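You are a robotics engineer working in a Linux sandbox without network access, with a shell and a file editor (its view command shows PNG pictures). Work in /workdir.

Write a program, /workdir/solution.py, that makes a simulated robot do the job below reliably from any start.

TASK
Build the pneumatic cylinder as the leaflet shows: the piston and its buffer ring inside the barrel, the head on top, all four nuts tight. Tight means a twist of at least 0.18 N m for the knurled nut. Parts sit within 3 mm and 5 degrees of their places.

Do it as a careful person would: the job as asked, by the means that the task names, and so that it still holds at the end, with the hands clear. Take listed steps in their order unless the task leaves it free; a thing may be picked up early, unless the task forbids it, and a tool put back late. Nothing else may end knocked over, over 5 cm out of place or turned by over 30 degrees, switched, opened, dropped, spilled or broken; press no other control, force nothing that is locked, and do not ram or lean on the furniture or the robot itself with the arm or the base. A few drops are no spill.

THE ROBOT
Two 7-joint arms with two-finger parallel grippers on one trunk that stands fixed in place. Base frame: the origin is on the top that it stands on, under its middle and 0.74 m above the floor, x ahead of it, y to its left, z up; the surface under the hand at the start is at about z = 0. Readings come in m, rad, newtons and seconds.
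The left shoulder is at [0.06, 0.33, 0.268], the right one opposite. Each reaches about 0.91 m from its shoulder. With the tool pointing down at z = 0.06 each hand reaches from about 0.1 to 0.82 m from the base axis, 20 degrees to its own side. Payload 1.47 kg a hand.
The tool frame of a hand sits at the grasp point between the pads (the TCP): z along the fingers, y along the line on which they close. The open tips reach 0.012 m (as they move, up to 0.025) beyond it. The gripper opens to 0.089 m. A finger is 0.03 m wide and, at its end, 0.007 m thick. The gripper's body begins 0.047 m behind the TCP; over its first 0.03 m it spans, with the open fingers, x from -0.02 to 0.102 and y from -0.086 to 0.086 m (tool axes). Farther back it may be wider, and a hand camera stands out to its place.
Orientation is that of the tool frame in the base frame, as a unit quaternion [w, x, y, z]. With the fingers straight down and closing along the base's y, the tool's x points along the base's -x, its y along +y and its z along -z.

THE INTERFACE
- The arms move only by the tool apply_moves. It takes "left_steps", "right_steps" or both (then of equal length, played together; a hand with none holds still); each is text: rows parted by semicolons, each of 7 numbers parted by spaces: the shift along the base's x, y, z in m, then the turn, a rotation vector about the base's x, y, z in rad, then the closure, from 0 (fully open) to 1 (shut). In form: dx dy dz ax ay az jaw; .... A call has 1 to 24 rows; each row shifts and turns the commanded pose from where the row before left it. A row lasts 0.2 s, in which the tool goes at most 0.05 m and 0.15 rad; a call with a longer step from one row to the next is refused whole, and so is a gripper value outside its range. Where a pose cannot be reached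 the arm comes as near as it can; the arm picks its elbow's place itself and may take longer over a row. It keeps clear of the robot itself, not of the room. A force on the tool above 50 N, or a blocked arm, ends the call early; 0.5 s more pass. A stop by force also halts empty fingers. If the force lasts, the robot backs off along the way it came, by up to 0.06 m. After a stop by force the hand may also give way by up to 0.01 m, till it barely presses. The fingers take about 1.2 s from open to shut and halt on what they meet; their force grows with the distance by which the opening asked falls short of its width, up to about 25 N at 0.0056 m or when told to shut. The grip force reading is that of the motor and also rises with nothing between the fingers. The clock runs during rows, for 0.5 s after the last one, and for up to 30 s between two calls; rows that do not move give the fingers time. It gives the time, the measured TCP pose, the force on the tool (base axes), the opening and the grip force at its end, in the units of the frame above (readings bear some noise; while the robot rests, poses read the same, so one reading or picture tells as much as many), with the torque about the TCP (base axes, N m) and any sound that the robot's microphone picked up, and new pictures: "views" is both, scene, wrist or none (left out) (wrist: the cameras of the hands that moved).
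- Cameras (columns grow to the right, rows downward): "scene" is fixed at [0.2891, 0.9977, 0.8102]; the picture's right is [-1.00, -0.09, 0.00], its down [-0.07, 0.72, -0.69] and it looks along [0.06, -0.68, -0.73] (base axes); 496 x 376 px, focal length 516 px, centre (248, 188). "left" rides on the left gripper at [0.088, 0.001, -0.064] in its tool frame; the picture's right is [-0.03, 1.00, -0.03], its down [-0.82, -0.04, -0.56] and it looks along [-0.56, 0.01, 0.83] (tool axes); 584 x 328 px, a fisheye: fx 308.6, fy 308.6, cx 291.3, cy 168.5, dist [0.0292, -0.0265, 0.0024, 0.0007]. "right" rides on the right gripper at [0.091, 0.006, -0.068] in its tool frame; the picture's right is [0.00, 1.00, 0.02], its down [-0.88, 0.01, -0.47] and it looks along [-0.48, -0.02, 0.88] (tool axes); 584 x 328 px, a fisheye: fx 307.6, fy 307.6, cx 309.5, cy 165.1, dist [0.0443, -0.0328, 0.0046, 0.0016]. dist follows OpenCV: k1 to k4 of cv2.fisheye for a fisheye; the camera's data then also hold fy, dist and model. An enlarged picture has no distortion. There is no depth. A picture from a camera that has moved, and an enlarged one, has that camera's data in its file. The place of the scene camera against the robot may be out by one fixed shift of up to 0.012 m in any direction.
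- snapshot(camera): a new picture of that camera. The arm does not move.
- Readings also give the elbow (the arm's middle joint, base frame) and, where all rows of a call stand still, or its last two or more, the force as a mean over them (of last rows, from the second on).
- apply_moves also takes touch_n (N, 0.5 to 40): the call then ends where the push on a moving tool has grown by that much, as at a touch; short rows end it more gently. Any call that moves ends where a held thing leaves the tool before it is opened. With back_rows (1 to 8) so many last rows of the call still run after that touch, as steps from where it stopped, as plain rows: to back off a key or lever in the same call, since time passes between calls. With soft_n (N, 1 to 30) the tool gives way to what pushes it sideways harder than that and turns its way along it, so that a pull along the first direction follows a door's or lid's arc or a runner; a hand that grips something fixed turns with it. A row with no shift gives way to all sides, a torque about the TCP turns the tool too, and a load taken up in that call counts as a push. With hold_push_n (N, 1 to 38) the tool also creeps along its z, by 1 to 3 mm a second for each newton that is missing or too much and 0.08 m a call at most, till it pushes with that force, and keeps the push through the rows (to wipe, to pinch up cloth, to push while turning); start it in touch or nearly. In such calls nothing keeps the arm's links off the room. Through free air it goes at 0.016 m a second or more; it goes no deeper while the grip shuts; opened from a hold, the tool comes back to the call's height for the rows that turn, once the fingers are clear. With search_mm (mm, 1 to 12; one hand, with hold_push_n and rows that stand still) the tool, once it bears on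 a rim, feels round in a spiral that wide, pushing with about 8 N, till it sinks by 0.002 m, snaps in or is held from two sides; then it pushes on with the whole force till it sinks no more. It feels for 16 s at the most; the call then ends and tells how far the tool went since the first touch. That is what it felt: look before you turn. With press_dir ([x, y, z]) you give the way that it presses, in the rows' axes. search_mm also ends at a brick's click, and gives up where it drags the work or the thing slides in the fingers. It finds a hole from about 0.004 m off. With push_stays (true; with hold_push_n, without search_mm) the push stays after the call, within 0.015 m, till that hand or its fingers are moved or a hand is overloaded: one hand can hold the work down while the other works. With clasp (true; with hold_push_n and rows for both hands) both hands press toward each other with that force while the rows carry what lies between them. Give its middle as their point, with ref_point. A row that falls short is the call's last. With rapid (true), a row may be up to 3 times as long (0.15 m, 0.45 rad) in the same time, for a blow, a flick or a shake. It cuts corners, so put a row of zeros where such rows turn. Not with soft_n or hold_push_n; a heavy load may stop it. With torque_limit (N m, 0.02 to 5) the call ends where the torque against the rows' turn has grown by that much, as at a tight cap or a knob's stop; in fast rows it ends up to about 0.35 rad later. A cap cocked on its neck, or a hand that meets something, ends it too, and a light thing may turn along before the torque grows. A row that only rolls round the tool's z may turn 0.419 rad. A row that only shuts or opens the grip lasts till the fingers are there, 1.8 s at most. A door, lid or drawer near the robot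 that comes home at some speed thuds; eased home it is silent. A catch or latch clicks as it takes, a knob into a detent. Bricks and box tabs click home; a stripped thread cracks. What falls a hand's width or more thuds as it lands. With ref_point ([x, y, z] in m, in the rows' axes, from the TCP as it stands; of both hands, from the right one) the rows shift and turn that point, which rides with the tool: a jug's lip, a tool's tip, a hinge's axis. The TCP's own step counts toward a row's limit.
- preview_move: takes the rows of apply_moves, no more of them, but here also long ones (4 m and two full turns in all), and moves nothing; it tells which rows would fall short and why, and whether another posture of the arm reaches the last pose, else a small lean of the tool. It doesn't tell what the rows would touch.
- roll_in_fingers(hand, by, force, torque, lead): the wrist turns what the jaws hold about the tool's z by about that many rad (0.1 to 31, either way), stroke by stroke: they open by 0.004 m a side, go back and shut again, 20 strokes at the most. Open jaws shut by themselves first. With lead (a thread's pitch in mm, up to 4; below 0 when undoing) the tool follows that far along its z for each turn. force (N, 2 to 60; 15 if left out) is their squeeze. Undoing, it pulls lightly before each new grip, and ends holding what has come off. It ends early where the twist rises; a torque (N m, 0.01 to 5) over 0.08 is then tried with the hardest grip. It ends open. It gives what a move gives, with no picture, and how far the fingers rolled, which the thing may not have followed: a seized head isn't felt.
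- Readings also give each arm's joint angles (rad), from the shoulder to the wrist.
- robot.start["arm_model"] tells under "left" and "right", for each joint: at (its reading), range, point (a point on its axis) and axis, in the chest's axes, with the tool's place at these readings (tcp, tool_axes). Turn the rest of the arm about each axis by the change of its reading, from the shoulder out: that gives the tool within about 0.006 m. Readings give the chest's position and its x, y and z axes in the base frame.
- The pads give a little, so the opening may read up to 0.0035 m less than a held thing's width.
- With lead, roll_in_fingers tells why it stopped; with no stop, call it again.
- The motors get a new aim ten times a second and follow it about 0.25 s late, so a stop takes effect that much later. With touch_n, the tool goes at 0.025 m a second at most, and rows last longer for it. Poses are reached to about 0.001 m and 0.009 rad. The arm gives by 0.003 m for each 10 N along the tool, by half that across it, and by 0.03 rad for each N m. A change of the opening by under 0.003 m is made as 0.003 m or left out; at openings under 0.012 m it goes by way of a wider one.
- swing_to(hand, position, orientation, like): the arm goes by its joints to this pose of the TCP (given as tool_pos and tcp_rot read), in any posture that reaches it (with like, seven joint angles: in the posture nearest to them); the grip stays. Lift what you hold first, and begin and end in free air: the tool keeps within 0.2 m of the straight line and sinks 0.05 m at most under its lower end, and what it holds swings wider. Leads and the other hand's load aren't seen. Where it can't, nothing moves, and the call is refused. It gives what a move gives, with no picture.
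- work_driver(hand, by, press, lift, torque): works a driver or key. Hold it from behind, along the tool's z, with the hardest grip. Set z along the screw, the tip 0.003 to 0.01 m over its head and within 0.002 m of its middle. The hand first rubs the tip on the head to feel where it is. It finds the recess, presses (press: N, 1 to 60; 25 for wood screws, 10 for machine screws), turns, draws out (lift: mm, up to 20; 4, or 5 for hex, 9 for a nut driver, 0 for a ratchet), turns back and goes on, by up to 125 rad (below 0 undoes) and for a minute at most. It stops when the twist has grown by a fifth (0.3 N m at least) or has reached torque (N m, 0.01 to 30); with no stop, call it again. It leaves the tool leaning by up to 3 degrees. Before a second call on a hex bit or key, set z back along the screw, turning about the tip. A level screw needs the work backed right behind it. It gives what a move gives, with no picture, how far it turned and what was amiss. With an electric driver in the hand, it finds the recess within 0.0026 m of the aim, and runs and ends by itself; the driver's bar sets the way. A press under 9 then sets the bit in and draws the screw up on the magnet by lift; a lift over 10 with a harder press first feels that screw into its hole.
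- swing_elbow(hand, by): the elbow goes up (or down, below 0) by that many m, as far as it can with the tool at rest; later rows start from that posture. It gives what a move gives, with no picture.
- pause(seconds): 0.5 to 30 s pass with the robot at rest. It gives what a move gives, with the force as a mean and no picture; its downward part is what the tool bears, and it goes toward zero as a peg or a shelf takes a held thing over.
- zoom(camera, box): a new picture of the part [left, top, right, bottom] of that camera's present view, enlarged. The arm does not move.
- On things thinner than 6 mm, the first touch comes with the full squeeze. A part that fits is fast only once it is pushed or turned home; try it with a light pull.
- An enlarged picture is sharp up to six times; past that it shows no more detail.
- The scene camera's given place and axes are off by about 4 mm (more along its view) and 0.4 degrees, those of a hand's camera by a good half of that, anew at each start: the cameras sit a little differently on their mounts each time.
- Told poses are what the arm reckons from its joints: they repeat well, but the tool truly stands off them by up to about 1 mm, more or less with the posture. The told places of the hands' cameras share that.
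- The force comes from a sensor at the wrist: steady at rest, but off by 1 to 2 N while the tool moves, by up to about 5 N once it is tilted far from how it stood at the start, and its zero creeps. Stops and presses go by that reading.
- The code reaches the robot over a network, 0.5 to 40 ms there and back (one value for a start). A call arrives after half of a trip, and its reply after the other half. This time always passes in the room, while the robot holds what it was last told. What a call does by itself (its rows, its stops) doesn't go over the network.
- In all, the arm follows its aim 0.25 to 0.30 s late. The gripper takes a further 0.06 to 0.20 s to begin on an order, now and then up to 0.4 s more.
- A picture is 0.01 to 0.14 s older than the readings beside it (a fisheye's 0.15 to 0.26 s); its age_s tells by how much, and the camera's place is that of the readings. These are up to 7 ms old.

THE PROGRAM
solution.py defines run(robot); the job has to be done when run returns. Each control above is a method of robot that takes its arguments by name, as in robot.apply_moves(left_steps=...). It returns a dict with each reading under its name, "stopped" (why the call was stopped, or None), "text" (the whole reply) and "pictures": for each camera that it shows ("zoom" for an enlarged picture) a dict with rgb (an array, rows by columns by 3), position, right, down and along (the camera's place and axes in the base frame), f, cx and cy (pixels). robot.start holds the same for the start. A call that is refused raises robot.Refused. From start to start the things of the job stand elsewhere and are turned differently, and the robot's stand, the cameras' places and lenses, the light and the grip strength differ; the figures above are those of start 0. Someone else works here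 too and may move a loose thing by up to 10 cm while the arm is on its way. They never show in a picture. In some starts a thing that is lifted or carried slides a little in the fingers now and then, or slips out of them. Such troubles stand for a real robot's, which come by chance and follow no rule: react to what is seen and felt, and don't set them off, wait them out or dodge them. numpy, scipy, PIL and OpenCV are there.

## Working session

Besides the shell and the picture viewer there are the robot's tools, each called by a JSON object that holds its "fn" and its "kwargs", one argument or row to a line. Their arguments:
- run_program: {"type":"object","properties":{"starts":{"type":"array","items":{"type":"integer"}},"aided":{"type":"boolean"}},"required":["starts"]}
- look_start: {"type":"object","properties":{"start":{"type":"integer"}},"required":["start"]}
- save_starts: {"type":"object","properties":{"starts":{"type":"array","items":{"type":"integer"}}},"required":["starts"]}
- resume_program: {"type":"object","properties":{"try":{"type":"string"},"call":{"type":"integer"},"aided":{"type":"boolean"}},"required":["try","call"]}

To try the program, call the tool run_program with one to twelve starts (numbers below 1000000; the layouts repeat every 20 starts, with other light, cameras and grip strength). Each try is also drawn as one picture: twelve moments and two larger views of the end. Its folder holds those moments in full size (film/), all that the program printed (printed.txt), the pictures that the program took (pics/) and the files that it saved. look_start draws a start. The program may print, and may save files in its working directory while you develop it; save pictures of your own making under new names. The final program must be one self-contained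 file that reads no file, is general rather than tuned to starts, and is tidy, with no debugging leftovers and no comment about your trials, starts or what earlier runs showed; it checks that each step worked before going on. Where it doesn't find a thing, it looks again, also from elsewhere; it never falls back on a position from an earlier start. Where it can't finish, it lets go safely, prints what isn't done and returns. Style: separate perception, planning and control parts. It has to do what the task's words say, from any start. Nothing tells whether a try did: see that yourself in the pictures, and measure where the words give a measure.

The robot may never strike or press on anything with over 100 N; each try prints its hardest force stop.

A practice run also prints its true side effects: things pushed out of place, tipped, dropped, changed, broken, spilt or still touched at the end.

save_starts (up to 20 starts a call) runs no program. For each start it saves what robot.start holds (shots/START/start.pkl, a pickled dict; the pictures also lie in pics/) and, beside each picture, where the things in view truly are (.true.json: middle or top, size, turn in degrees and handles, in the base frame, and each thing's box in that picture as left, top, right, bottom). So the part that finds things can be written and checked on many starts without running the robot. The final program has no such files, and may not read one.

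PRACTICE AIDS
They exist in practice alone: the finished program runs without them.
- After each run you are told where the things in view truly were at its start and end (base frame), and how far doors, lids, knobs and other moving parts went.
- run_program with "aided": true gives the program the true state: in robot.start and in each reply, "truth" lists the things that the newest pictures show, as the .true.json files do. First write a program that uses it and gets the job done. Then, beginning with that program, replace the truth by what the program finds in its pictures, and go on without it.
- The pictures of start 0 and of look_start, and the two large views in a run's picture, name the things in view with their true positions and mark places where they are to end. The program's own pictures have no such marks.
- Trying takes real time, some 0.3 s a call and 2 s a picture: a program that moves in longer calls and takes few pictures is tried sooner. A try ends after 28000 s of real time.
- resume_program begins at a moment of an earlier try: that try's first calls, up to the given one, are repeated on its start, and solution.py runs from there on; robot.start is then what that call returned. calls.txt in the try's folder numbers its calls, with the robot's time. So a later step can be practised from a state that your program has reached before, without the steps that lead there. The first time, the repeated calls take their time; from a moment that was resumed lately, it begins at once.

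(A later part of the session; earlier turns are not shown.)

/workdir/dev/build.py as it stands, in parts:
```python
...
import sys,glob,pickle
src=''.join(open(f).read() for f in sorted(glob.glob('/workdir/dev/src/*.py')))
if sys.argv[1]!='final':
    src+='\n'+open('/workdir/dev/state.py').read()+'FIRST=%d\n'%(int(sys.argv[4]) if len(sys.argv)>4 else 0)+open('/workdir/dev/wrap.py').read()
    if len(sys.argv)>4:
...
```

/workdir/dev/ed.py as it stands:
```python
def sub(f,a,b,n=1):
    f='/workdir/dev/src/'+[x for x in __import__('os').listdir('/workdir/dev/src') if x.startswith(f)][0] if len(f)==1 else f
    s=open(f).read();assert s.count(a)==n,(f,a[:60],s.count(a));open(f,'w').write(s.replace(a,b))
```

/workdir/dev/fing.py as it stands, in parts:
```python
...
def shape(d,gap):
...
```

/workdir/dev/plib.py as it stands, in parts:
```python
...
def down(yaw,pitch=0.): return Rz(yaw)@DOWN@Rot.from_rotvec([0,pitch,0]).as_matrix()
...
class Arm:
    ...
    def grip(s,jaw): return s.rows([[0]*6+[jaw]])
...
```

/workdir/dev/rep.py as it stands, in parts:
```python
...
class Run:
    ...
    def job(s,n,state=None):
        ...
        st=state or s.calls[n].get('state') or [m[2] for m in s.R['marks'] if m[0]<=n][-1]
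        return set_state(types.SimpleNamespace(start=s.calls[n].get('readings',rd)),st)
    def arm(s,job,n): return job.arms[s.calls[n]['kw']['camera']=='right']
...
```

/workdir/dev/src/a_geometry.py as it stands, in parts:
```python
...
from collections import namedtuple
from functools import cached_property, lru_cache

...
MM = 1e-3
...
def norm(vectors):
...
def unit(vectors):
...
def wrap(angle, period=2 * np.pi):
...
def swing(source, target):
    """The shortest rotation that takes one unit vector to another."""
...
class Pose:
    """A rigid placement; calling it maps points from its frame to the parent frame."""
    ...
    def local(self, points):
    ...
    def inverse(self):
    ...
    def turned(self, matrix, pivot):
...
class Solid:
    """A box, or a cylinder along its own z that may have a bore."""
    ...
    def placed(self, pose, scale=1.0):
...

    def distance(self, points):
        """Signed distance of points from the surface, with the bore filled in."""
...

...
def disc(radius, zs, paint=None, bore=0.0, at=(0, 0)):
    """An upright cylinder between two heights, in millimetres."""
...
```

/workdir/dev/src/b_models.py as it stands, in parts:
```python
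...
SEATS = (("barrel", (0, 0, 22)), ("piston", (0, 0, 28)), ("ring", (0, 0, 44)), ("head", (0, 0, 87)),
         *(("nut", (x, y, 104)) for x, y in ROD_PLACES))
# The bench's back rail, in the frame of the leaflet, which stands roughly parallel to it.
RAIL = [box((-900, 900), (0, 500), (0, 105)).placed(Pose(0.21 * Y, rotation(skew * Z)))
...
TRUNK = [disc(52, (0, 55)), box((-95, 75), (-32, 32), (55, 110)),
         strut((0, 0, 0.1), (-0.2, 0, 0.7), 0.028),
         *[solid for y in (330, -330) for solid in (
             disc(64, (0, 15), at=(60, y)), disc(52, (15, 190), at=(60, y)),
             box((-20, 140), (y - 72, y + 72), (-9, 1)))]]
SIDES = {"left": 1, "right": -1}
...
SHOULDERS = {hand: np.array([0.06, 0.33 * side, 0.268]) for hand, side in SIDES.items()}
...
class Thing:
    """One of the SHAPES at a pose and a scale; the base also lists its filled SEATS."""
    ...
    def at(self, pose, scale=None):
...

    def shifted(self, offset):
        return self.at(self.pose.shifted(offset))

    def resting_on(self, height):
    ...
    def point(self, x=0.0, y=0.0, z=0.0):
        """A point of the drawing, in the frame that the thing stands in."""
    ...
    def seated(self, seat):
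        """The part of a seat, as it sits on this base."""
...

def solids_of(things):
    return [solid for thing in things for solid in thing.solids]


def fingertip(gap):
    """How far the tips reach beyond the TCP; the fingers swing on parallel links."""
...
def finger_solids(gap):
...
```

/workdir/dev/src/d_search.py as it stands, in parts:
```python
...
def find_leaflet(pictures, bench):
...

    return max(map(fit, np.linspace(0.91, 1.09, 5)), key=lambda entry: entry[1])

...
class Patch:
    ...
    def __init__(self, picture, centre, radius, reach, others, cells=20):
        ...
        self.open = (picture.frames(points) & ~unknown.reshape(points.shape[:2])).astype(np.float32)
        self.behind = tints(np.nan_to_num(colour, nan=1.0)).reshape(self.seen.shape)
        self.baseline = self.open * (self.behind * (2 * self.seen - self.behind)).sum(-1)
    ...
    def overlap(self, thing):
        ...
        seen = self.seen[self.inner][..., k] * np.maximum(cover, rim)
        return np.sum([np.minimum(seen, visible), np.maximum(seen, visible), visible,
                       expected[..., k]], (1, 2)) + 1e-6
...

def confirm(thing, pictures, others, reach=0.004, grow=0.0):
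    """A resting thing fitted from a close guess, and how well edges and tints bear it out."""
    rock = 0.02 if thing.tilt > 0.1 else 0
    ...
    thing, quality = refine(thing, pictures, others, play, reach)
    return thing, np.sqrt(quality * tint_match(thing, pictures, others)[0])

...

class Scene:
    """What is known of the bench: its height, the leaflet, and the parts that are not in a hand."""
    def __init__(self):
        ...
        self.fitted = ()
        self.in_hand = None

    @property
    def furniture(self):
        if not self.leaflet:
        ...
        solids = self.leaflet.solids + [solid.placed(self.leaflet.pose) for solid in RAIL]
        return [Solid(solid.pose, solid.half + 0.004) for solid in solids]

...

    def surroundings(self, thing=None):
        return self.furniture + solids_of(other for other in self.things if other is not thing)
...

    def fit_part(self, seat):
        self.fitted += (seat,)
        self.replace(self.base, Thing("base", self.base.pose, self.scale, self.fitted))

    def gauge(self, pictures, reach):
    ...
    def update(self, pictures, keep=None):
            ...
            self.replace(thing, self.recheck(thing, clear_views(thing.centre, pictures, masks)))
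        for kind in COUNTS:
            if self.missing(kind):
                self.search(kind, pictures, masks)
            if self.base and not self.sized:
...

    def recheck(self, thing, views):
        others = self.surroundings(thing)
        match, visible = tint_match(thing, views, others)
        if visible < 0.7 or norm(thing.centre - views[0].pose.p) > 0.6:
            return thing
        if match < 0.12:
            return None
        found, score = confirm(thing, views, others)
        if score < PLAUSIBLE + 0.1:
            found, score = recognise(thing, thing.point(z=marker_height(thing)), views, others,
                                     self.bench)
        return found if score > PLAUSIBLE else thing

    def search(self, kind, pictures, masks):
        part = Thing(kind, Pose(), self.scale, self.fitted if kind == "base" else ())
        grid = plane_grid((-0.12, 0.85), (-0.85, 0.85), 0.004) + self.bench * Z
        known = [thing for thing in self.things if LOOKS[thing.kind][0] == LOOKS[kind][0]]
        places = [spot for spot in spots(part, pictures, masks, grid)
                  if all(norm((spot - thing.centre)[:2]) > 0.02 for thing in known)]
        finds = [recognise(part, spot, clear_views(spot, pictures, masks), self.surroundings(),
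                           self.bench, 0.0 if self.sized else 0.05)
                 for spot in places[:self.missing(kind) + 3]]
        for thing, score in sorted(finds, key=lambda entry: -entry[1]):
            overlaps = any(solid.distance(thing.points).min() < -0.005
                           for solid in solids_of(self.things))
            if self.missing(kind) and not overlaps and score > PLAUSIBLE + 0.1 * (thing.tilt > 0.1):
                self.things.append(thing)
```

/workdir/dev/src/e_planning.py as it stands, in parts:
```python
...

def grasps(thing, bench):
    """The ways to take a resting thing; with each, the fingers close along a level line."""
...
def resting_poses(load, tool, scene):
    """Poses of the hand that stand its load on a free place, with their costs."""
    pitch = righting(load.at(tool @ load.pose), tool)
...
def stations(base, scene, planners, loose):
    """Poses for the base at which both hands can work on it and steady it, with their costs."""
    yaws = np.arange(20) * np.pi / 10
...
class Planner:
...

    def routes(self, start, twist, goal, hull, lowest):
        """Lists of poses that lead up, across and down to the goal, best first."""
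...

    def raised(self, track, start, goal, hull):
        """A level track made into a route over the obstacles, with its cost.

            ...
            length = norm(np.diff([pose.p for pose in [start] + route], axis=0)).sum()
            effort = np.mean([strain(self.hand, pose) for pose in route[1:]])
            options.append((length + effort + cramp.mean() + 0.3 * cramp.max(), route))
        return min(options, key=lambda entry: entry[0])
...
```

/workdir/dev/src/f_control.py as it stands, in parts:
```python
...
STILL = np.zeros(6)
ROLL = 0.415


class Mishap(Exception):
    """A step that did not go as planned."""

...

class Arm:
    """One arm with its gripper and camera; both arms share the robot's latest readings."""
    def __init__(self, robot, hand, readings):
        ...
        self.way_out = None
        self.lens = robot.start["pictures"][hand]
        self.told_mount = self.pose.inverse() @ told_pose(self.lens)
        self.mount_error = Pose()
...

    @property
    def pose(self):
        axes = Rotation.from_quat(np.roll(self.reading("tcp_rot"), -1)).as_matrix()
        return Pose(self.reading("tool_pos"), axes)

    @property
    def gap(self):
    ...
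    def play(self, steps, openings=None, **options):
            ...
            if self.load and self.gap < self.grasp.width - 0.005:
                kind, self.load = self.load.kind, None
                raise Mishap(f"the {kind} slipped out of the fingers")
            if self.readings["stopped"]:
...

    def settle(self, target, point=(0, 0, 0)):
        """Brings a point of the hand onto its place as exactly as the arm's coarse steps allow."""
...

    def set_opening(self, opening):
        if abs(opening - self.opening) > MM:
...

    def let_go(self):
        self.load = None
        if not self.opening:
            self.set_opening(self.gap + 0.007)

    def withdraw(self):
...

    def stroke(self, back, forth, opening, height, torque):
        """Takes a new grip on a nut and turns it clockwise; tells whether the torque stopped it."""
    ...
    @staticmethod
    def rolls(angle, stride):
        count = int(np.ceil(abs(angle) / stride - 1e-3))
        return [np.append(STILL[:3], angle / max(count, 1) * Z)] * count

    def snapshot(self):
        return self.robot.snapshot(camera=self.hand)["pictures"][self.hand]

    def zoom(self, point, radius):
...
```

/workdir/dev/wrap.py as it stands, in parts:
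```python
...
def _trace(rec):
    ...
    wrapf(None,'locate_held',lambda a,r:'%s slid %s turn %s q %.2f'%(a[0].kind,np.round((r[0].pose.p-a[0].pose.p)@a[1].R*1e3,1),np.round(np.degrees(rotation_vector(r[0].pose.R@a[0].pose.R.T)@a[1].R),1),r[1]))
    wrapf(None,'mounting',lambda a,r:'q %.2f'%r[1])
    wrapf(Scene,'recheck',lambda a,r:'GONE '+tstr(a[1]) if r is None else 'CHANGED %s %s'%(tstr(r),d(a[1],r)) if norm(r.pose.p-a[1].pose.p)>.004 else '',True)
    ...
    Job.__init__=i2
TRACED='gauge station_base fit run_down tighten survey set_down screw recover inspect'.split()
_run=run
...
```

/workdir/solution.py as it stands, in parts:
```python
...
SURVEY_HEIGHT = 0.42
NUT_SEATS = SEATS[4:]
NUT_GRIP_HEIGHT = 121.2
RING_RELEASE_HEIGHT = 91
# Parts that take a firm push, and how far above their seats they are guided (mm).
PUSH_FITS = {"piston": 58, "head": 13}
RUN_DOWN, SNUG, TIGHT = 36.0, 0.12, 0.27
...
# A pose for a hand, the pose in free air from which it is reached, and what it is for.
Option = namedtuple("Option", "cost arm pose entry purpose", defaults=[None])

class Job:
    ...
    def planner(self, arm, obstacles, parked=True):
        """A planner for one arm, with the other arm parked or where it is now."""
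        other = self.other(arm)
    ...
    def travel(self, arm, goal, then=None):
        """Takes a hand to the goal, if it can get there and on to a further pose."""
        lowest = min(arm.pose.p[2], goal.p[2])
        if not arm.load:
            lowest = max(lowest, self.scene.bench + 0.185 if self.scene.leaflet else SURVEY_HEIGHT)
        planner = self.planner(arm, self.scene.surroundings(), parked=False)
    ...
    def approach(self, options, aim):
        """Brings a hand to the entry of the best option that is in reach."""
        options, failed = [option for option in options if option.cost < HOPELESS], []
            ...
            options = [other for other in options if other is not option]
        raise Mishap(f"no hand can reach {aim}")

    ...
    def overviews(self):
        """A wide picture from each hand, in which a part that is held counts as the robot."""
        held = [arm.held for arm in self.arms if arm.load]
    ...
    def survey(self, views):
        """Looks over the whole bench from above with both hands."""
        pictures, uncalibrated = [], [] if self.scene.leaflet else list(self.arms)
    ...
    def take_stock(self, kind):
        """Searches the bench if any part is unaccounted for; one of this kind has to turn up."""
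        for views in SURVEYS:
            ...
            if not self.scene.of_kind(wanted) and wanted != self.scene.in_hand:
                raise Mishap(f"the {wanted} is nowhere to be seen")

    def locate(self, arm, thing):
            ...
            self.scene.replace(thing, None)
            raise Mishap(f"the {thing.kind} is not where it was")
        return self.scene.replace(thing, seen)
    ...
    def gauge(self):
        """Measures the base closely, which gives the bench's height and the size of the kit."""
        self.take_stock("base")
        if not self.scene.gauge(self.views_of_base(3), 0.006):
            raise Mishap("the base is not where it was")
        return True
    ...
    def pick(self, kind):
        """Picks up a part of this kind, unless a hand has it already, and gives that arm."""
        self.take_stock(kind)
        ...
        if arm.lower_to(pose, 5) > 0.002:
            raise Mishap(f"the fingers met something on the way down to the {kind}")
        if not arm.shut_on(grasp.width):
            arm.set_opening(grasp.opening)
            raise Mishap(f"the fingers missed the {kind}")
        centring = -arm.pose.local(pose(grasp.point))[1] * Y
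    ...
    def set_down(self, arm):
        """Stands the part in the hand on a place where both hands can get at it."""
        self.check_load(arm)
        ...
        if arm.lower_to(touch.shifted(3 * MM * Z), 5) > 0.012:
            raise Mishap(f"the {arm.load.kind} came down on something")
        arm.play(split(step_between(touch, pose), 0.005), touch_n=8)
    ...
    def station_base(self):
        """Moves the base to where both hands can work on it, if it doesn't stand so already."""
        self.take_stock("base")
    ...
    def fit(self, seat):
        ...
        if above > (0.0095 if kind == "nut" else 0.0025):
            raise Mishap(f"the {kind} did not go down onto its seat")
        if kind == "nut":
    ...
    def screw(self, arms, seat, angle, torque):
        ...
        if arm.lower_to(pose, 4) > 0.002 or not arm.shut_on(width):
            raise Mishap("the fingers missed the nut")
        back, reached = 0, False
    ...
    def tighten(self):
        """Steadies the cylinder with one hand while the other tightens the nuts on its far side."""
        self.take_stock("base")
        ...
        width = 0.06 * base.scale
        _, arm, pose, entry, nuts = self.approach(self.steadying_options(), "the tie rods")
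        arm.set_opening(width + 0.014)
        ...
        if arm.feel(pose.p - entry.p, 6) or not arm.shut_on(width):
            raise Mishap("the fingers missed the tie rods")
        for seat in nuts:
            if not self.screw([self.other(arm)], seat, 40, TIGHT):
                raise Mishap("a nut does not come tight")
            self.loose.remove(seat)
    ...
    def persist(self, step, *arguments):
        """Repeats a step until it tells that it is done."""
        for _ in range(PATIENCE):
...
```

```bash
cd /workdir/dev; cp -r src src_bak1; cat > /tmp/e1.py <<'E'
import sys;sys.path.insert(0,'/workdir/dev')
from ed import sub
# ---- control
sub('f','''ROLL = 0.415
''','''ROLL = 0.415
# Torques on a nut: where quick strokes end, and what slow ones test it with. The pads of a weak
# grip slip before the highest, so the test comes down stroke by stroke, yet stays above 0.18 N m.
SNUG, TIGHT = 0.12, np.linspace(0.27, 0.21, 8)
''')
sub('f','''                kind, self.load = self.load.kind, None
''','''                kind, self.load, self.way_out = self.load.kind, None, (0.2 * Z, Z)
''')
sub('f','''        self.lens = robot.start["pictures"][hand]
''','''        self.home_joints = [*self.reading("joint angles")[:6].tolist(), 0.0]
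        self.lens = robot.start["pictures"][hand]
''')
sub('f','''    def settle(self''','''    def swing_to(self, goal):
        """Rises and goes to the goal by the joints, which also undoes an awkward posture."""
        self.shift((goal.p[2] - self.pose.p[2]) * Z)
        self.readings.update(self.robot.swing_to(
            hand=self.hand, position=goal.p.tolist(), like=self.home_joints,
            orientation=np.roll(Rotation.from_matrix(goal.R).as_quat(), 1).tolist()))

    def settle(self''')
sub('f','''    def set_opening(self''','''    def insert(self, target, slack, guided):
        """Lowers the load onto its seat, and tells whether it came to rest within the slack.

        Over the last, guided stretch it is pushed firmly. Above that a touch is taken for a rim,
        and the hand feels round for the opening.
        """
        rim = np.inf
        while (above := self.lower_to(target, 4, 0.006)) > max(slack, guided):
            if above > rim - 0.002:
                return False
            rim = above
            self.play([STILL], hold_push_n=8, search_mm=4)
        if guided and above > -0.0045:
            above = self.lower_to(target, 28, 0.011)
        return -0.0045 < above < slack

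    def set_opening(self''')
s=open('/workdir/dev/src/f_control.py').read()
a=s.index('    def stroke(self');b=s.index('    def snapshot(self')
s=s[:a]+'''    def start_thread(self):
        """Turns the nut in the hand onto its rod, and tells whether it then resists a light pull."""
        self.play(rolls(-min(self.twist + 2.4, 4), ROLL), torque_limit=SNUG)
        height, force = self.pose.p[2], self.reading("contact_force")[2]
        for _ in range(3):
            self.shift(1.3 * MM * Z)
            if self.reading("contact_force")[2] < min(force, 0) - 1.5:
                break
        return self.pose.p[2] < height + 0.003

    def way_back(self, start):
        """The rows that undo the clockwise turn that the hand has made from a pose."""
        return rolls((heading_of(start) - heading_of(self.pose) + 0.5) % (2 * np.pi) - 0.5, ROLL)

    def run_down(self, start, sweep, opening, angle):
        """Turns a nut by about an angle, in quick strokes; tells whether it came snug first."""
        while angle > 1:
            sag = start.p[2] - self.pose.p[2] + 0.0003 * self.reading("contact_force")[2]
            regrip = [STILL, np.append(sag * (abs(sag) > MM) * Z, STILL[3:])] + self.way_back(start)
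            turn = [STILL] + rolls(-min(sweep, angle), ROLL)
            if self.play(regrip + turn, [opening] * len(regrip) + [0] * len(turn), torque_limit=SNUG):
                return True
            if self.gap < opening - 0.009:
                raise Mishap("the fingers lost the nut")
            angle -= sweep
        return False

    def tighten(self, start, sweep, opening):
        """Screws a nut home, and tells whether it has borne the testing torque twice in a row."""
        borne = 0
        for torque in TIGHT:
            if borne == 2 or not (borne or self.run_down(start, sweep, opening, 55)):
                break
            self.set_opening(opening)
            self.play(self.way_back(start))
            turn = [STILL] + rolls(-min(sweep, 1.5), 0.125)
            self.play(turn, [0] * len(turn), torque_limit=float(torque))
            borne = borne + 1 if "torque" in (self.readings["stopped"] or "") else 0
        return borne == 2

'''+s[b:]
s=s.replace('''class Arm:''','''def rolls(angle, stride):
    """A turn about the vertical cut into equal rows."""
    count = int(np.ceil(abs(angle) / stride - 0.05))
    return [np.append(STILL[:3], np.clip(angle / max(count, 1), -stride, stride) * Z)] * count


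class Arm:''')
open('/workdir/dev/src/f_control.py','w').write(s)
# ---- planning
s=open('/workdir/dev/src/e_planning.py').read()
a=s.index('    def routes(self');b=s.index('    def raised(self')
s=s[:a]+'''    def routes(self, start, twist, goal, hull, heights):
        """Lists of poses that lead up, across and down to the goal, best first.

        The hand points straight down during the middle of a long turn.
        """
        first, last = np.array([
            [*pose.p[:2], height, arm_bearing(self.hand, pose) + twist_of(self.hand, pose, near)]
            for pose, height, near in zip((start, goal), heights, (twist, 0))])
        change, pitches = last - first, np.array([pitch_of(start), pitch_of(goal)])
        easing = 0.8 / max(abs(change[3]), 0.8)
        turn = abs(change[3]) + abs(pitches).max()
        share = np.linspace(0, 1, 3 * int(min(max(norm(change[:2]) / 0.03, turn / 0.27) + 1, 18)) + 1)
        options = []
        for bow, turning in itertools.product((0, -0.15, 0.15, -0.3, 0.3, -0.5, 0.5),
                                              ((0, 1), (0, 0.4), (0.3, 0.7), (0.6, 1))):
            places = (first[:3] + np.outer(share, change[:3])
                      + np.outer(bow * np.sin(np.pi * share), np.cross(Z, change[:3])))
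            track = [Pose(place, tool_axes(first[3] + done * change[3],
                                           pitches @ ramp(np.array([done, 1 - done]), easing, 0)))
                     for place, done in zip(places, ramp(share, *turning))]
            cost, route = self.raised(track, start, goal, hull)
            options.append((cost + 0.1 * (turning != (0, 1)), route))
        return [route for cost, route in sorted(options, key=lambda entry: entry[0]) if cost < HOPELESS]

'''+s[b:]
open('/workdir/dev/src/e_planning.py','w').write(s)
sub('e','''            effort = np.mean([strain(self.hand, pose) for pose in route[1:]])
''','''            strains = [strain(self.hand, pose) for pose in route]
            effort = np.mean(strains[1:]) + max(strains) - max(strains[0], strains[-1])
''')
sub('e','A level track made','A track made')
# ---- perception
sub('b','''    def shifted(self, offset):
        return self.at(''','''    def filled(self, seats):
        return Thing(self.kind, self.pose, self.scale, tuple(seats))

    def shifted(self, offset):
        return self.at(''')
sub('d','''        self.behind = tints(''','''        self.backed = np.isfinite(depth).reshape(points.shape[:2])[self.inner]
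        self.behind = tints(''')
sub('d','''        return np.sum([np.minimum(seen''','''        if TINTS[k] == "glass":  # Its tint shows against the bench alone.
            seen = np.where(self.backed, 0.6 * visible, seen)
        return np.sum([np.minimum(seen''')
sub('d','''class Scene:''','''def seat_gap(base, seat, pictures, others):
    """How far above its seat a part is seen; infinite if it is not seen upright there."""
    part = base.seated(seat)
    others = others + base.filled(other for other in base.fitted if other != seat).solids
    play = freedom((0.5 * MM, 0.5 * MM, 0.004), (0.03, 0.03, 0.01))
    seen, quality = best_fit(refine(part.shifted(rise * Z), pictures, others, play, 0.003)
                             for rise in (0, 0.005))
    if seen.tilt > 0.06 or evidence(seen, quality, pictures, others) < 0.42:
        return np.inf
    return seen.centre[2] - part.centre[2]


def find_perched(seated, pictures, others):
    return seated, 0.0


class Scene:''')
sub('d','''def confirm(''','''def evidence(thing, edge_quality, pictures, others):
    """How well edges and tints together bear a thing out."""
    return np.sqrt(edge_quality * tint_match(thing, pictures, others)[0])


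def best_fit(fits):
    return max(fits, key=lambda fit: fit[1])


def confirm(''')
sub('d','''    """A resting thing fitted from a close guess, and how well edges and tints bear it out."""''','''    """A resting thing fitted from a close guess, and the evidence for it."""''')
sub('d','''    return thing, np.sqrt(quality * tint_match(thing, pictures, others)[0])''','''    return thing, evidence(thing, quality, pictures, others)''')
sub('d','''    return max(map(fit, np.linspace(0.91, 1.09, 5)), key=lambda entry: entry[1])''','''    return best_fit(map(fit, np.linspace(0.91, 1.09, 5)))''')
sub('d','''        self.in_hand = None

''','''        self.in_hand = None
        self.disproved, self.doubtful = [], []

''')
sub('d','''    def surroundings(self''','''    @property
    def incomplete(self):
        return any(map(self.missing, COUNTS))

    def surroundings(self''')
sub('d','''    def fit_part(self, seat):
        self.fitted += (seat,)
        self.replace(self.base, Thing("base", self.base.pose, self.scale, self.fitted))
''','''    def set_fitted(self, count):
        self.fitted = SEATS[:count]
        self.replace(self.base, self.base.filled(self.fitted))

    def is_guided(self, part):
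        """Whether a part is so far into its place that it only has to be pushed home."""
        if part.kind not in GUIDED:
            return False
        offset = part.pose.p - self.base.point(*dict(SEATS)[part.kind])
        return norm(offset[:2]) < 0.003 and 0 < offset[2] < GUIDED[part.kind] * self.scale

    def gap(self, seat, pictures):
        return seat_gap(self.base, seat, pictures, self.surroundings(self.base))

    def sits(self, seat, pictures):
        return self.gap(seat, pictures) < slack_of(seat[0])

    def measure(self, thing, pictures, in_front=()):
        """A known thing as close pictures show it, or None if it is not there."""
        seen, score = confirm(thing, pictures, self.surroundings(thing) + list(in_front), 0.007)
        if score < PLAUSIBLE:
            self.disproved.append(thing)
        return self.replace(thing, seen if score >= PLAUSIBLE else None)

    def review(self, pictures):
        """Checks that the last part still sits, and looks on the base for a missing next one."""
        if self.fitted and not self.sits(self.fitted[-1], pictures):
            self.set_fitted(len(self.fitted) - 1)
        for seat in SEATS[len(self.fitted):][:1]:
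            if self.missing(seat[0]) and seat[0] != "nut" and self.sits(seat, pictures):
                self.set_fitted(len(self.fitted) + 1)
            elif self.missing(seat[0]):
                thing, score = find_perched(self.base.seated(seat), pictures, self.surroundings())
                self.things += [thing] * (score > PLAUSIBLE + 0.1)
''')
s=open('/workdir/dev/src/d_search.py').read()
a=s.index('    def recheck(self')
s=s[:a]+'''    def recheck(self, thing, views):
        others, distance = self.surroundings(thing), norm(thing.centre - views[0].pose.p)
        match, visible = tint_match(thing, views, others)
        if visible < 0.7 or distance > 0.6:
            return thing
        if match < 0.12:
            return None
        seen, score = confirm(thing, views, others)
        if score > PLAUSIBLE + 0.1:
            return seen if distance < 0.35 else thing
        found, better = recognise(thing, thing.point(z=marker_height(thing)), views, others, self.bench)
        return found if better > max(score + 0.1, PLAUSIBLE) else thing

    def search(self, kind, pictures, masks):
        """Adds the missing things of a kind that are clearly seen, and notes the doubtful ones."""
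        part = Thing(kind, Pose(), self.scale, self.fitted if kind == "base" else ())
        grid = plane_grid((-0.12, 0.85), (-0.85, 0.85), 0.004) + self.bench * Z
        known = [thing for thing in self.things if LOOKS[thing.kind][0] == LOOKS[kind][0]]
        places = [spot for spot in spots(part, pictures, masks, grid)
                  if all(norm((spot - thing.centre)[:2]) > 0.02 for thing in known)]
        finds = []
        for spot in places[:self.missing(kind) + 3]:
            thing, score = recognise(part, spot, clear_views(spot, pictures, masks),
                                     self.surroundings(), self.bench, 0.0 if self.sized else 0.05)
            errors = sum(old.kind == kind and norm(old.centre - thing.centre) < 0.025
                         for old in self.disproved)
            finds.append((thing, score - 0.1 * (thing.tilt > 0.1) - 0.06 * min(errors, 2)))
        for thing, score in sorted(finds, key=lambda entry: -entry[1]):
            overlaps = any(solid.distance(thing.points).min() < -0.005
                           for solid in solids_of(self.things))
            if self.missing(kind) and not overlaps and score > 0.15:
                (self.things if score > PLAUSIBLE else self.doubtful).append(thing)


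'''
s=s.replace('''        for kind in COUNTS:
            if self.missing(kind):
                self.search''','''        self.doubtful = []
        for kind in COUNTS:
            if self.missing(kind):
                self.search''')
open('/workdir/dev/src/d_search.py','w').write(s)
sub('b','''# The bench's back rail''','''NUT_SEATS = SEATS[4:]
THREAD_LEAD = MM
# Parts that take a firm push, and how far above their seats they are guided.
GUIDED = {"piston": 0.060, "head": 0.013}
# The bench's back rail''')
sub('b','''def solids_of(''','''def slack_of(kind):
    """How far above its seat a part may be once it is put on; a nut has yet to be screwed down."""
    return 0.0095 if kind == "nut" else 0.0028


def solids_of(''')
E
python /tmp/e1.py; python --version
cat > src/g_job.py <<'E'
# ======================================================================================
# The job
# ======================================================================================

# Rounds of places (x, y to the hand's own side, pitch) from which the hands look at the bench.
SURVEYS = (((0.34, 0.52, 0.35), (0.42, 0.22, 0.5), (0.30, 0.15, 0.15)),
           ((0.20, 0.60, 0.25), (0.48, 0.48, 0.6), (0.37, 0.14, 0.0)))
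SURVEY_HEIGHT = 0.42
# An empty hand travels at least this high, so that it clears parts that someone has moved.
CRUISING_HEIGHT = 0.185
# Heights on the cylinder (mm): where the fingertips hold a nut, and where the ring is let go,
# which is when the fingers reach the barrel.
NUT_GRIP_HEIGHT, RING_RELEASE_HEIGHT = 121.2, 87.5
PATIENCE = 15

# A pose for a hand, the pose in free air from which it is reached, and what it is for.
Option = namedtuple("Option", "cost arm pose entry purpose", defaults=[None])


class Job:
    def __init__(self, robot):
        readings = dict(robot.start)
        self.troubles = Mishap, robot.Refused
        self.arms = [Arm(robot, hand, readings) for hand in SIDES]
        self.scene = Scene()
        self.loose = list(NUT_SEATS)
        self.in_doubt = False

    # ---- Getting about ----

    def other(self, arm):
        return self.arms[arm is self.arms[0]]

    @property
    def carrier(self):
        return next((arm for arm in self.arms if arm.load), None)

    def planner(self, arm, obstacles, parked=True):
        """A planner for one arm, with the other arm parked or where it is now."""
        other = self.other(arm)
        pose = parking_pose(other.hand) if parked and not other.busy else other.pose
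        hand = [solid.placed(pose) for solid in hand_solids(other.gap)]
        shoulder = disc(120, (190, 345), at=SHOULDERS[other.hand][:2] / MM)
        return Planner(arm.hand, obstacles + TRUNK + hand * other.busy,
                       link_solids(other.hand, pose) + [shoulder] + hand, self.scene.bench)

    def travel(self, arm, goal, then=None):
        """Takes a hand to the goal, if it can get there and on to a further pose.

        A load is carried as low as the things in the way allow.
        """
        heights = np.array([arm.pose.p[2], goal.p[2]])
        floor = self.scene.bench + CRUISING_HEIGHT if self.scene.leaflet else SURVEY_HEIGHT
        heights = np.minimum(heights, heights.min()) if arm.load else np.maximum(heights, floor)
        planner = self.planner(arm, self.scene.surroundings(), parked=False)
        for route in planner.routes(arm.pose, arm.twist, goal, arm.hull, heights)[:9:2]:
            if arm.can_follow(route + [then or goal]):
                arm.way_out = None
                arm.follow(route)
                return True
        return False

    def park(self, arm):
        goal = parking_pose(arm.hand)
        if norm(step_between(arm.pose, goal)) > 0.03 and not self.travel(arm, goal):
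            arm.swing_to(goal)

    def approach(self, options, aim):
        """Brings a hand to the entry of the best option that is in reach."""
        options, failed = [option for option in options if option.cost < HOPELESS], []
        while options and len(failed) < 15:
            option = min(options, key=lambda option: option.cost + sum(
                option.arm is miss.arm and np.trace(option.pose.R.T @ miss.pose.R) > 2.85
                for miss in failed))
            if not self.other(option.arm).busy:
                self.park(self.other(option.arm))
            if isinstance(option.purpose, Grasp):
                option.arm.set_opening(option.purpose.opening)
            if self.travel(option.arm, option.entry, option.pose):
                if option.entry is not option.pose:
                    option.arm.way_out = option.entry.p, unit(option.entry.p - option.pose.p)
                return option
            failed.append(option)
            options = [other for other in options if other is not option]
        raise Mishap(f"no hand can reach {aim}")

    # ---- Looking ----

    def picture(self, arm, data):
        other = self.other(arm)
        robot = (TRUNK + other.solids_at(other.pose) + link_solids(arm.hand, arm.pose)
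                 + [solid.placed(arm.pose) for solid in finger_solids(arm.gap)])
        return Picture(data, told_pose(data) @ arm.mount_error, robot)

    def close_up(self, arm, thing, border=0.012):
        return self.picture(arm, arm.zoom(thing.centre, thing.radius + border))

    def overviews(self):
        """A wide picture from each hand, in which a part that is held counts as the robot."""
        held = [arm.held for arm in self.arms if arm.load]
        self.scene.in_hand = held[0].kind if held else None
        pictures = [self.picture(arm, arm.snapshot()) for arm in self.arms]
        for picture in pictures:
            picture.robot_solids += [solid.padded() for solid in solids_of(held)]
        return pictures

    def views_of(self, thing, count, border=0.012):
        """Close pictures of a thing from different sides."""
        options, pictures = [], []
        for arm in [arm for arm in self.arms if not arm.busy]:
            planner, hull = self.planner(arm, self.scene.surroundings()), arm.hull
            for k, back, height in itertools.product(range(12), (0.02, 0.1), (0.2, 0.28)):
                pose = Pose((*thing.centre[:2], self.scene.bench + height), tool_axes(k * np.pi / 6))
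                pose = pose.shifted(back * pose.R[:, 0])
                cost = planner.cost(pose, hull) + 5 * (back + height) + norm(pose.p - arm.pose.p)
                options.append(Option(cost, arm, pose, pose))
        for _ in range(count):
            view = self.approach(options, f"a place from which to see the {thing.kind}")
            pictures.append(self.close_up(view.arm, thing, border))
            options = [option._replace(cost=option.cost + (option.arm is not view.arm)
                                       + 4 * max(option.pose.R[:, 0] @ view.pose.R[:, 0], 0))
                       for option in options]
        return pictures

    def survey(self, views):
        """Looks over the whole bench from above with both hands."""
        pictures, uncalibrated = [], [] if self.scene.leaflet else list(self.arms)
        for x, y, pitch in views:
            for arm in sorted(self.arms, key=lambda arm: -SIDES[arm.hand] * arm.pose.p[1]):
                place = x, y * SIDES[arm.hand], SURVEY_HEIGHT
                if not arm.busy:
                    self.travel(arm, Pose(place, tool_axes(0, pitch)))
            uncalibrated = [arm for arm in uncalibrated if not arm.calibrate()]
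            pictures += self.overviews()
        if not self.scene.leaflet:
            self.scene.leaflet, _ = find_leaflet(pictures, self.scene.bench)
            self.scene.bench = self.scene.leaflet.pose.p[2]
        self.scene.update(pictures)

    def take_stock(self, kind):
        """Searches the bench if any part is unaccounted for; one of this kind has to turn up."""
        for views in SURVEYS:
            if self.scene.incomplete:
                self.survey(views)
            for thing in [thing for thing in self.scene.doubtful if self.scene.missing(thing.kind)][:2]:
                with suppress(Mishap):
                    if self.scene.missing(thing.kind):
                        self.scene.update(self.views_of(thing, 2, 0.05))
        for wanted in (kind, "base"):
            if not self.scene.of_kind(wanted) and wanted != self.scene.in_hand:
                raise Mishap(f"the {wanted} is nowhere to be seen")

    def locate(self, thing, pictures):
        """Measures where a thing stands."""
        seen = self.scene.measure(thing, pictures, self.carrier.held.solids if self.carrier else [])
        if not seen:
            raise Mishap(f"the {thing.kind} is not where it was")
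        return seen

    def gauge(self):
        """Measures the base closely, which gives the bench's height and the size of the kit."""
        self.take_stock("base")
        pictures = self.views_of(self.scene.base, 3)
        gauged = self.scene.gauge(pictures, 0.006)
        self.locate(self.scene.base, pictures)
        return gauged

    def inspect(self):
        """Looks at the assembly from all round, when there is doubt about what sits on it."""
        if not self.scene.base:
            self.take_stock("base")
        pictures = self.views_of(self.scene.base, 3, 0.035)
        self.locate(self.scene.base, pictures)
        self.scene.review(pictures)
        self.in_doubt = False

    def check_load(self, arm):
        """Measures how the part sits in the fingers, and tells whether it hangs straight."""
        held, quality = locate_held(arm.held, arm.pose, arm.pose(arm.grasp.point),
                                    self.close_up(arm, arm.held), self.scene.surroundings())
        if quality > 0.35:
            arm.load = held.at(arm.pose.inverse() @ held.pose)
        return is_straight(arm.held, arm.pose)

    # ---- Handling parts ----

    def grasp_options(self, kind):
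        options = []
        for thing, arm in itertools.product(self.scene.of_kind(kind), self.arms):
            planner = self.planner(arm, self.scene.surroundings(thing))
            effort = norm(thing.centre - arm.pose.p) + (kind != "base") * min(
                reach_strain(arm.hand, self.scene.base.point(z=200)), 3)
            for grasp in grasps(thing, self.scene.bench):
                cost = grasp.cost + effort + planner.cost(grasp.pose, hand_points(grasp.opening))
                rise = thing.points[:, 2].max() + 0.055 - grasp.pose.p[2]
                options.append(Option(cost, arm, grasp.pose, grasp.pose.shifted(rise * Z), grasp))
        return options

    def pick(self, kind):
        """Picks up a part of this kind, unless a hand has it already, and gives that arm."""
        self.take_stock(kind)
        if self.carrier:
            return self.carrier
        _, arm, pose, entry, grasp = self.approach(self.grasp_options(kind), f"the {kind}")
        self.scene.update(self.overviews(), keep=grasp.thing)
        thing = self.locate(grasp.thing, [self.close_up(arm, grasp.thing)])
        if not self.scene.base:
            raise Mishap("the base is not where it was")
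        drift = thing.pose @ grasp.thing.pose.inverse()
        pose = Pose(R=tool_axes(heading_of(drift @ pose), pitch_of(pose)))
        pose = pose.shifted(drift(grasp.pose(grasp.point)) - pose(grasp.point))
        arm.settle(pose.shifted((entry.p[2] - pose.p[2]) * Z))
        if arm.lower_to(pose, 5) > 0.002:
            raise Mishap(f"the fingers met something on the way down to the {kind}")
        if not arm.shut_on(grasp.width):
            arm.set_opening(grasp.opening)
            raise Mishap(f"the fingers missed the {kind}")
        centring = -arm.pose.local(pose(grasp.point))[1] * Y
        arm.load, arm.grasp = thing.at((arm.pose.inverse() @ thing.pose).shifted(centring)), grasp
        self.scene.replace(thing, None)
        self.scene.in_hand = kind
        if not self.scene.is_guided(thing):
            arm.lift()
        return arm

    def set_down(self, arm):
        """Stands the part in the hand on a place where both hands can get at it."""
        self.check_load(arm)
        if arm.load.kind == "base":
            planners = [self.planner(each, self.scene.furniture) for each in self.arms]
            poses = [(cost, pose @ arm.load.pose.inverse())
                     for cost, pose in stations(arm.load, self.scene, planners, self.loose)]
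        else:
            poses = resting_poses(arm.load, arm.pose, self.scene)
        planner, hull, options = self.planner(arm, self.scene.surroundings()), arm.hull, []
        for cost, pose in poses:
            touch = touching_pose(pose, arm.load, arm.pose)
            cost += (planner.cost(pose.shifted(2 * MM * Z), hull)
                     + norm(step_between(arm.pose, pose) * (2, 2, 0, 0, 0, 0.1)))
            options.append(Option(cost, arm, touch, touch.shifted(0.022 * Z), pose))
        _, _, touch, _, pose = self.approach(options, "a free place")
        if arm.lower_to(touch.shifted(3 * MM * Z), 5) > 0.012:
            raise Mishap(f"the {arm.load.kind} came down on something")
        arm.play(split(step_between(touch, pose), 0.005), touch_n=8)
        arm.lower_to(pose, 6, 0.003)
        thing = arm.held
        if thing.tilt < 0.2:
            thing = thing.at(thing.pose.turned(swing(thing.pose.axis, Z), thing.pose.p))
        self.scene.in_hand = None
        thing = self.scene.replace(None, thing.resting_on(self.scene.bench))
        arm.way_out = (thing.points[:, 2].max() + 0.055) * Z, Z
        arm.let_go()
        self.locate(thing, [self.close_up(arm, thing)])

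    def station_base(self):
        """Moves the base to where both hands can work on it, if it doesn't stand so already."""
        self.take_stock("base")
        base = self.scene.base
        if not base or (place_costs(base.pose.p, base, self.scene)
                        > free_places(base, self.scene, 1)[0][0] + 1.5):
            self.set_down(self.pick("base"))
        return True

    def hover(self, arm, seat):
        """Brings the part in the hand exactly over its seat; tells whether it hangs straight."""
        base = self.scene.base
        if not is_straight(arm.held, arm.pose) or reach_strain(arm.hand, base.point(z=200)) > 6:
            return False
        rise = (base.points[:, 2].max() + 0.021 - base.point(*seat[1])[2]) * Z
        planner, hull = self.planner(arm, self.scene.surroundings(base)), arm.hull
        self.approach(
            [Option(planner.cost(pose, hull) + 0.1 * norm(step_between(arm.pose, pose)[3:])
                    - 0.3 * (seat in NUT_SEATS) * twist_of(arm.hand, pose),
                    arm, pose, pose.shifted(rise))
             for pose in seating_poses(arm.load, base.seated(seat))], "the base")
        if not self.check_load(arm):
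            return False
        self.locate(base, [self.close_up(arm, base)])
        arm.settle(self.seating_pose(arm, seat).shifted(rise - 0.008 * Z), arm.load.pose.p)
        return True

    def seating_pose(self, arm, seat):
        return min(seating_poses(arm.load, self.scene.base.seated(seat)),
                   key=lambda pose: norm(step_between(arm.pose, pose)[3:]))

    def fit(self, seat):
        """Fetches a part and puts it on its seat, or else stands it up for a better grip."""
        kind = seat[0]
        release = (kind, (0, 0, RING_RELEASE_HEIGHT)) if kind == "ring" else seat
        arm = self.pick(kind)
        if not (self.scene.is_guided(arm.held) or self.hover(arm, release)):
            self.set_down(arm)
            return
        if not arm.insert(self.seating_pose(arm, release), slack_of(kind),
                          GUIDED.get(kind, 0) * self.scene.scale):
            raise Mishap(f"the {kind} did not go down onto its seat")
        if kind == "nut" and not arm.start_thread():
            raise Mishap("the nut did not catch the thread")
        self.scene.in_hand = None
        self.scene.set_fitted(SEATS.index(seat) + 1)
        arm.let_go()
        pictures = [self.close_up(arm, self.scene.base)]
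        self.locate(self.scene.base, pictures)
        gap = self.scene.gap(seat, pictures)
        if gap > slack_of(kind):
            raise Mishap(f"the {kind} is not seen on its seat")
        self.in_doubt = False
        if kind == "nut":
            arm, *strokes = self.grip_nut(seat)
            arm.run_down(*strokes, 2 * np.pi * gap / THREAD_LEAD - 2)
            arm.let_go()

    def assemble(self, count):
        """Works towards having so many parts on the base, and tells whether they are there."""
        if self.in_doubt and not self.carrier:
            self.inspect()
        if len(self.scene.fitted) < count:
            self.fit(SEATS[len(self.scene.fitted)])
        return len(self.scene.fitted) >= count

    # ---- Screwing ----

    def grip_nut(self, seat):
        """Shuts a free hand on a nut; gives that arm, and the start, sweep and opening of strokes."""
        def grip_place():
            return self.scene.base.point(*seat[1][:2], NUT_GRIP_HEIGHT) + fingertip(width) * Z

        width = GRIPS["nut"][0] * MM * self.scene.scale
        opening, options = width + 0.0055, []
        for arm in [arm for arm in self.arms if not arm.busy]:
            planner = self.planner(arm, self.scene.surroundings(self.scene.base))
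            pose, steps = planner.free_turn(grip_place(), hand_points(opening), ROLL)
            if steps:
                cost = reach_strain(arm.hand, pose.p) + 10 / steps + 2 * norm(pose.p - arm.pose.p)
                options.append(Option(cost, arm, pose, pose.shifted(0.04 * Z), steps * ROLL))
        _, arm, pose, _, sweep = self.approach(options, "the nut")
        arm.set_opening(opening)
        self.locate(self.scene.base, [self.close_up(arm, self.scene.base)])
        pose = Pose(grip_place(), pose.R)
        arm.settle(pose.shifted(0.022 * Z))
        if arm.lower_to(pose, 4) > 0.002 or not arm.shut_on(width):
            raise Mishap("the fingers missed the nut")
        return arm, pose, sweep, opening

    def steadying_options(self):
        base, options = self.scene.base, []
        for arm in self.arms:
            planner = self.planner(arm, self.scene.surroundings(base))
            for face in range(4):
                pose, nuts = steadying_pose(base.pose, base.scale, face), beyond(face, self.loose)
                if nuts:
                    cost = steadying_cost(planner, base.pose, base.scale, face) + 2 - len(nuts)
                    options.append(Option(cost, arm, pose, pose.shifted(-0.08 * pose.axis), nuts))
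        return options

    def tighten(self):
        """Steadies the cylinder with one hand while the other tightens the nuts on its far side."""
        width = 0.06 * self.scene.scale
        _, holder, pose, entry, nuts = self.approach(self.steadying_options(), "the tie rods")
        holder.set_opening(width + 0.014)
        holder.settle(entry)
        if holder.feel(pose.p - entry.p, 6) or not holder.shut_on(width):
            raise Mishap("the fingers missed the tie rods")
        for seat in nuts:
            arm, *strokes = self.grip_nut(seat)
            if not arm.tighten(*strokes):
                raise Mishap("a nut does not come tight")
            self.loose.remove(seat)
            arm.let_go()
        self.park(self.other(holder))
        holder.let_go(0.014)

    def finish(self):
        """Works towards four tight nuts, and tells whether all are tight and seen to be down."""
        self.take_stock("base")
        if self.scene.base:
            pictures = self.views_of(self.scene.base, 1 if self.loose else 2)
            self.locate(self.scene.base, pictures)
            self.loose = self.loose or [seat for seat in NUT_SEATS
                                        if self.scene.gap(seat, pictures) > 0.002]
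            if not self.loose:
                return True
        if self.carrier or min(option.cost for option in self.steadying_options()) > 3:
            self.set_down(self.pick("base"))
        self.tighten()
        return False

    # ---- The whole job ----

    def retreat(self):
        """Brings the hands back into free air, the upper one first."""
        for arm in sorted(self.arms, key=lambda arm: -arm.pose.p[2]):
            if arm.load:
                arm.withdraw()
            else:
                arm.let_go()
                if self.other(arm).way_out and not self.carrier:
                    self.park(arm)
                arm.set_opening(max(arm.opening, 0.05))

    def recover(self):
        self.retreat()
        self.in_doubt = self.scene.sized
        if self.scene.leaflet:
            self.scene.update(self.overviews())

    def persist(self, step, *arguments):
        """Repeats a step until it tells that it is done."""
        for _ in range(PATIENCE):
            try:
                if step(*arguments):
                    return
            except self.troubles as trouble:
                print(f"Trying again: {trouble}.")
                with suppress(*self.troubles):
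                    self.recover()
        raise Mishap("a step failed too often")

    def build(self):
        self.persist(self.gauge)
        self.persist(self.station_base)
        for count in range(1, len(SEATS) + 1):
            self.persist(self.assemble, count)
        self.persist(self.finish)

    def leave(self):
        """Puts down whatever is still held, and takes both hands clear."""
        with suppress(*self.troubles):
            self.retreat()
            if self.carrier:
                self.set_down(self.carrier)
        for arm in self.arms:
            with suppress(*self.troubles):
                if arm.load:
                    arm.way_out = arm.pose.p + 0.06 * Z, Z
                    arm.feel((self.scene.bench - arm.pose.p[2]) * Z, 4)
                    arm.let_go()
                self.park(arm)


def run(robot):
    job = Job(robot)
    try:
        job.build()
        print("The cylinder is built and all four nuts are tight.")
    except Mishap as mishap:
        parts = ", ".join(kind for kind, _ in SEATS[len(job.scene.fitted):]) or "none"
        print(f"Not finished, as {mishap}. Parts not fitted: {parts}. "
              f"Nuts not tight: {len(job.loose)}.")
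    finally:
        job.leave()
E
cat > /tmp/e2.py <<'E'
import sys;sys.path.insert(0,'/workdir/dev')
from ed import sub
sub('f','''    def let_go(self):
        self.load = None
        if not self.opening:
            self.set_opening(self.gap + 0.007)
''','''    def let_go(self, room=0.007):
        """Opens the fingers a little, if they are shut, and withdraws."""
        self.load = None
        if not self.opening:
            self.set_opening(self.gap + room)
        self.withdraw()
''')
sub('f','''    @property
    def held(self):''','''    @property
    def busy(self):
        return bool(self.load or self.way_out)

    @property
    def held(self):''')
sub('a','''    def distance(self, points):''','''    def padded(self):
        """The solid a little larger and with no known paint, to mask it out of pictures."""
        return Solid(self.pose, self.half + 0.004)

    def distance(self, points):''')
sub('d','''        return [Solid(solid.pose, solid.half + 0.004) for solid in solids]''','''        return [solid.padded() for solid in solids]''')
sub('/workdir/dev/wrap.py',"TRACED='gauge station_base fit run_down tighten survey set_down screw recover inspect'","TRACED='gauge station_base fit finish tighten survey set_down grip_nut recover inspect leave'")
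sub('/workdir/dev/wrap.py',"    wrapf(None,'mounting'","""    wrapf(None,'seat_gap',lambda a,r:'%s %.1f'%(a[1][0],r*1e3))
    wrapf(None,'find_perched',lambda a,r:'%s score %.2f'%(tstr(r[0]),r[1]),True)
    wrapf(Arm,'swing_to',lambda a,r:'SWING %s %s'%(a[0].pose.p,a[0].readings['text'][-200:]))
    wrapf(None,'mounting'""")
sub('/workdir/dev/rep.py',"SimpleNamespace(start=","SimpleNamespace(Refused=KeyError,start=")
E
python /tmp/e2.py; cd ..; python dev/build.py final
```

```text
Python 3.13.15
1961 lines
UNDEFINED suppress in take_stock
UNDEFINED is_straight in check_load
UNDEFINED is_straight in hover
UNDEFINED suppress in persist
UNDEFINED suppress in leave
unused: {'ROD_TOP', 'run'}
```

```bash
cd /workdir; cat > /tmp/e3.py <<'E'
import sys;sys.path.insert(0,'/workdir/dev')
from ed import sub
sub('a','from functools','from contextlib import suppress\nfrom functools')
sub('e','''def grasps(''','''def is_straight(thing, tool):
    """Whether a held thing stands upright when the hand points down."""
    return thing.tilt < 0.3 and abs(righting(thing, tool)) < 0.15


def grasps(''')
sub('f','''    def start_thread(self):
        """Turns the nut in the hand onto its rod, and tells whether it then resists a light pull."""
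        self.play(rolls(-min(self.twist + 2.4, 4), ROLL), torque_limit=SNUG)
        height, force = self.pose.p[2], self.reading("contact_force")[2]
        for _ in range(3):
            self.shift(1.3 * MM * Z)
            if self.reading("contact_force")[2] < min(force, 0) - 1.5:
                break
        return self.pose.p[2] < height + 0.003
''','''    def start_thread(self, tare):
        """Turns the nut in the hand onto its rod, and tells whether it then resists a light pull."""
        self.play(rolls(-min(self.twist + 2.4, 4), ROLL), torque_limit=SNUG)
        for _ in range(4):
            if self.push < tare - 2:
                return True
            self.shift(1.1 * MM * Z)
        return False
''')
sub('f','''    @property
    def twist(self):''','''    @property
    def push(self):
        return self.reading("contact_force")[2]

    @property
    def twist(self):''')
sub('f','''            sag = start.p[2] - self.pose.p[2] + 0.0003 * self.reading("contact_force")[2]
            regrip = [STILL, np.append(sag * (abs(sag) > MM) * Z, STILL[3:])] + self.way_back(start)
''','''            sag, back = start.p[2] - self.pose.p[2] + GIVE * self.push, self.way_back(start)
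            regrip = back and [STILL, np.append(sag * (abs(sag) > MM) * Z, STILL[3:]), *back]
''')
sub('f','''ROLL = 0.415
''','''# The longest roll of one row, and how far the arm gives under a push (m per N).
ROLL, GIVE = 0.415, 0.0003
''')
sub('g','''        if self.in_doubt and not self.carrier:
            self.inspect()
''','''        if self.setbacks > (2 if self.carrier else 0):
            self.inspect()
''')
sub('g','''            self.take_stock("base")
        pictures = self.views_of(self.scene.base, 3, 0.035)''','''            self.take_stock("base")
        if self.carrier:
            self.set_down(self.carrier)
        pictures = self.views_of(self.scene.base, 3, 0.035)''')
sub('g','self.in_doubt = False','self.setbacks = 0',3)
sub('g','''        self.retreat()
        self.in_doubt = self.scene.sized
''','''        self.setbacks += 1
        self.retreat()
''')
sub('g','Looks at the assembly from all round, when there is doubt about what sits on it.','Frees the hands and looks at the assembly from all round, to see what sits on it.')
E
python /tmp/e3.py
cat > dev/m4.py <<'E'
def main(rec):
    rng=np.random.default_rng(int(rec.start['pictures']['scene']['rgb'].sum()));todo=list(DROPS);follow=Arm.follow
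    def f(self,route):
        if self.load and self.load.kind in todo and norm((route[-1].p-rec.job.scene.base.pose.p)[:2])<.06:
            kind=self.load.kind;todo.remove(kind);rows=sum((split(leg,.03) for leg in self.legs(route)),[])
            d=norm((self.pose.p+np.cumsum(rows,0)[:,:3]-route[-1].p)[:,:2]);u=rng.random()
            n=int(np.argmax(d<(rng.uniform(.003,.1) if u<.65 else rng.uniform(.1,max(d[0],.11)))))+1
            self.play(rows[:n]+[STILL],[0]*(n-1)+[self.gap+.008]*2);rec.log('DROP',tstr(self.held),'dist %.0f'%(d[n-1]*1e3))
            self.load,self.way_out=None,(.2*Z,Z);raise Mishap('drop '+kind)
        follow(self,route)
    Arm.follow=f
    rd=Arm.run_down;Arm.run_down=lambda s,a,b,c,d:rd(s,a,b,c,4)
    def build(self):
        self.persist(self.gauge);self.persist(self.station_base)
        for count in range(1,UPTO+1): self.persist(self.assemble,count)
    Job.build=build
    G=globals();G['print']=lambda *a:builtins.print(*a) if not str(a[0]).startswith('Trying') else 0
    ts=Job.take_stock;fails=[0]
    def t2(self,kind):
        try: ts(self,kind)
        except Mishap as m:
            fails[0]+=1
            if fails[0]>=LOST: rec.log('MISHAP',m);raise RuntimeError(str(m))
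            raise
    Job.take_stock=t2
    try: _run(rec)
    except RuntimeError as e: print('ABORT',e)
DROPS=['barrel','piston','ring','head','nut','nut'];UPTO=6;PATIENCE=8;LOST=1
E
python dev/build.py dev dev/m4.py; cd dev; export OMP_NUM_THREADS=1; python -c "
from rep import *
r=Run('023:12')
j=r.job(266);a=j.arms[0];print(a.pose.p,a.twist,a.load and a.load.kind)
goal=r.job(270).arms[0].pose
t=time.time();R=j.planner(a,j.scene.surroundings(),False).routes(a.pose,a.twist,goal,a.hull,(.05,.05));print(time.time()-t,len(R))
for p in R[0]: print(p.p,'%.2f %.2f %.1f'%(heading_of(p),pitch_of(p),strain('left',p)))
"
```

```text
2086 lines
[0.228 0.253 0.047] 3.018 nut
0.895380973815918 28
[0.228 0.253 0.183] 0.79 1.13 0.5
[0.246 0.242 0.183] 0.79 1.13 0.3
[0.264 0.231 0.187] 0.79 1.13 0.2
[0.28  0.219 0.187] 0.79 1.13 0.1
[0.295 0.208 0.187] 0.79 1.13 0.1
[0.307 0.197 0.187] 0.79 1.13 0.1
[0.318 0.186 0.187] 0.79 1.13 0.1
[0.325 0.174 0.187] 0.79 1.13 0.1
[0.33  0.163 0.176] 0.79 1.13 0.1
[0.332 0.152 0.166] 0.79 1.13 0.1
[0.33  0.14  0.166] 0.79 1.13 0.1
[0.326 0.129 0.159] 0.69 0.99 0.0
[0.319 0.117 0.148] 0.19 0.29 0.0
[0.308 0.106 0.117] -0.31 0.00 0.0
[0.296 0.095 0.101] -0.80 0.00 0.0
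[0.281 0.083 0.08 ] -1.30 0.00 0.0
[0.265 0.071 0.08 ] 4.48 0.00 0.0
[0.248 0.06  0.08 ] 3.99 0.43 0.0
[0.231 0.048 0.08 ] 3.49 1.14 0.4
[0.231 0.048 0.055] 3.49 1.14 0.3
```

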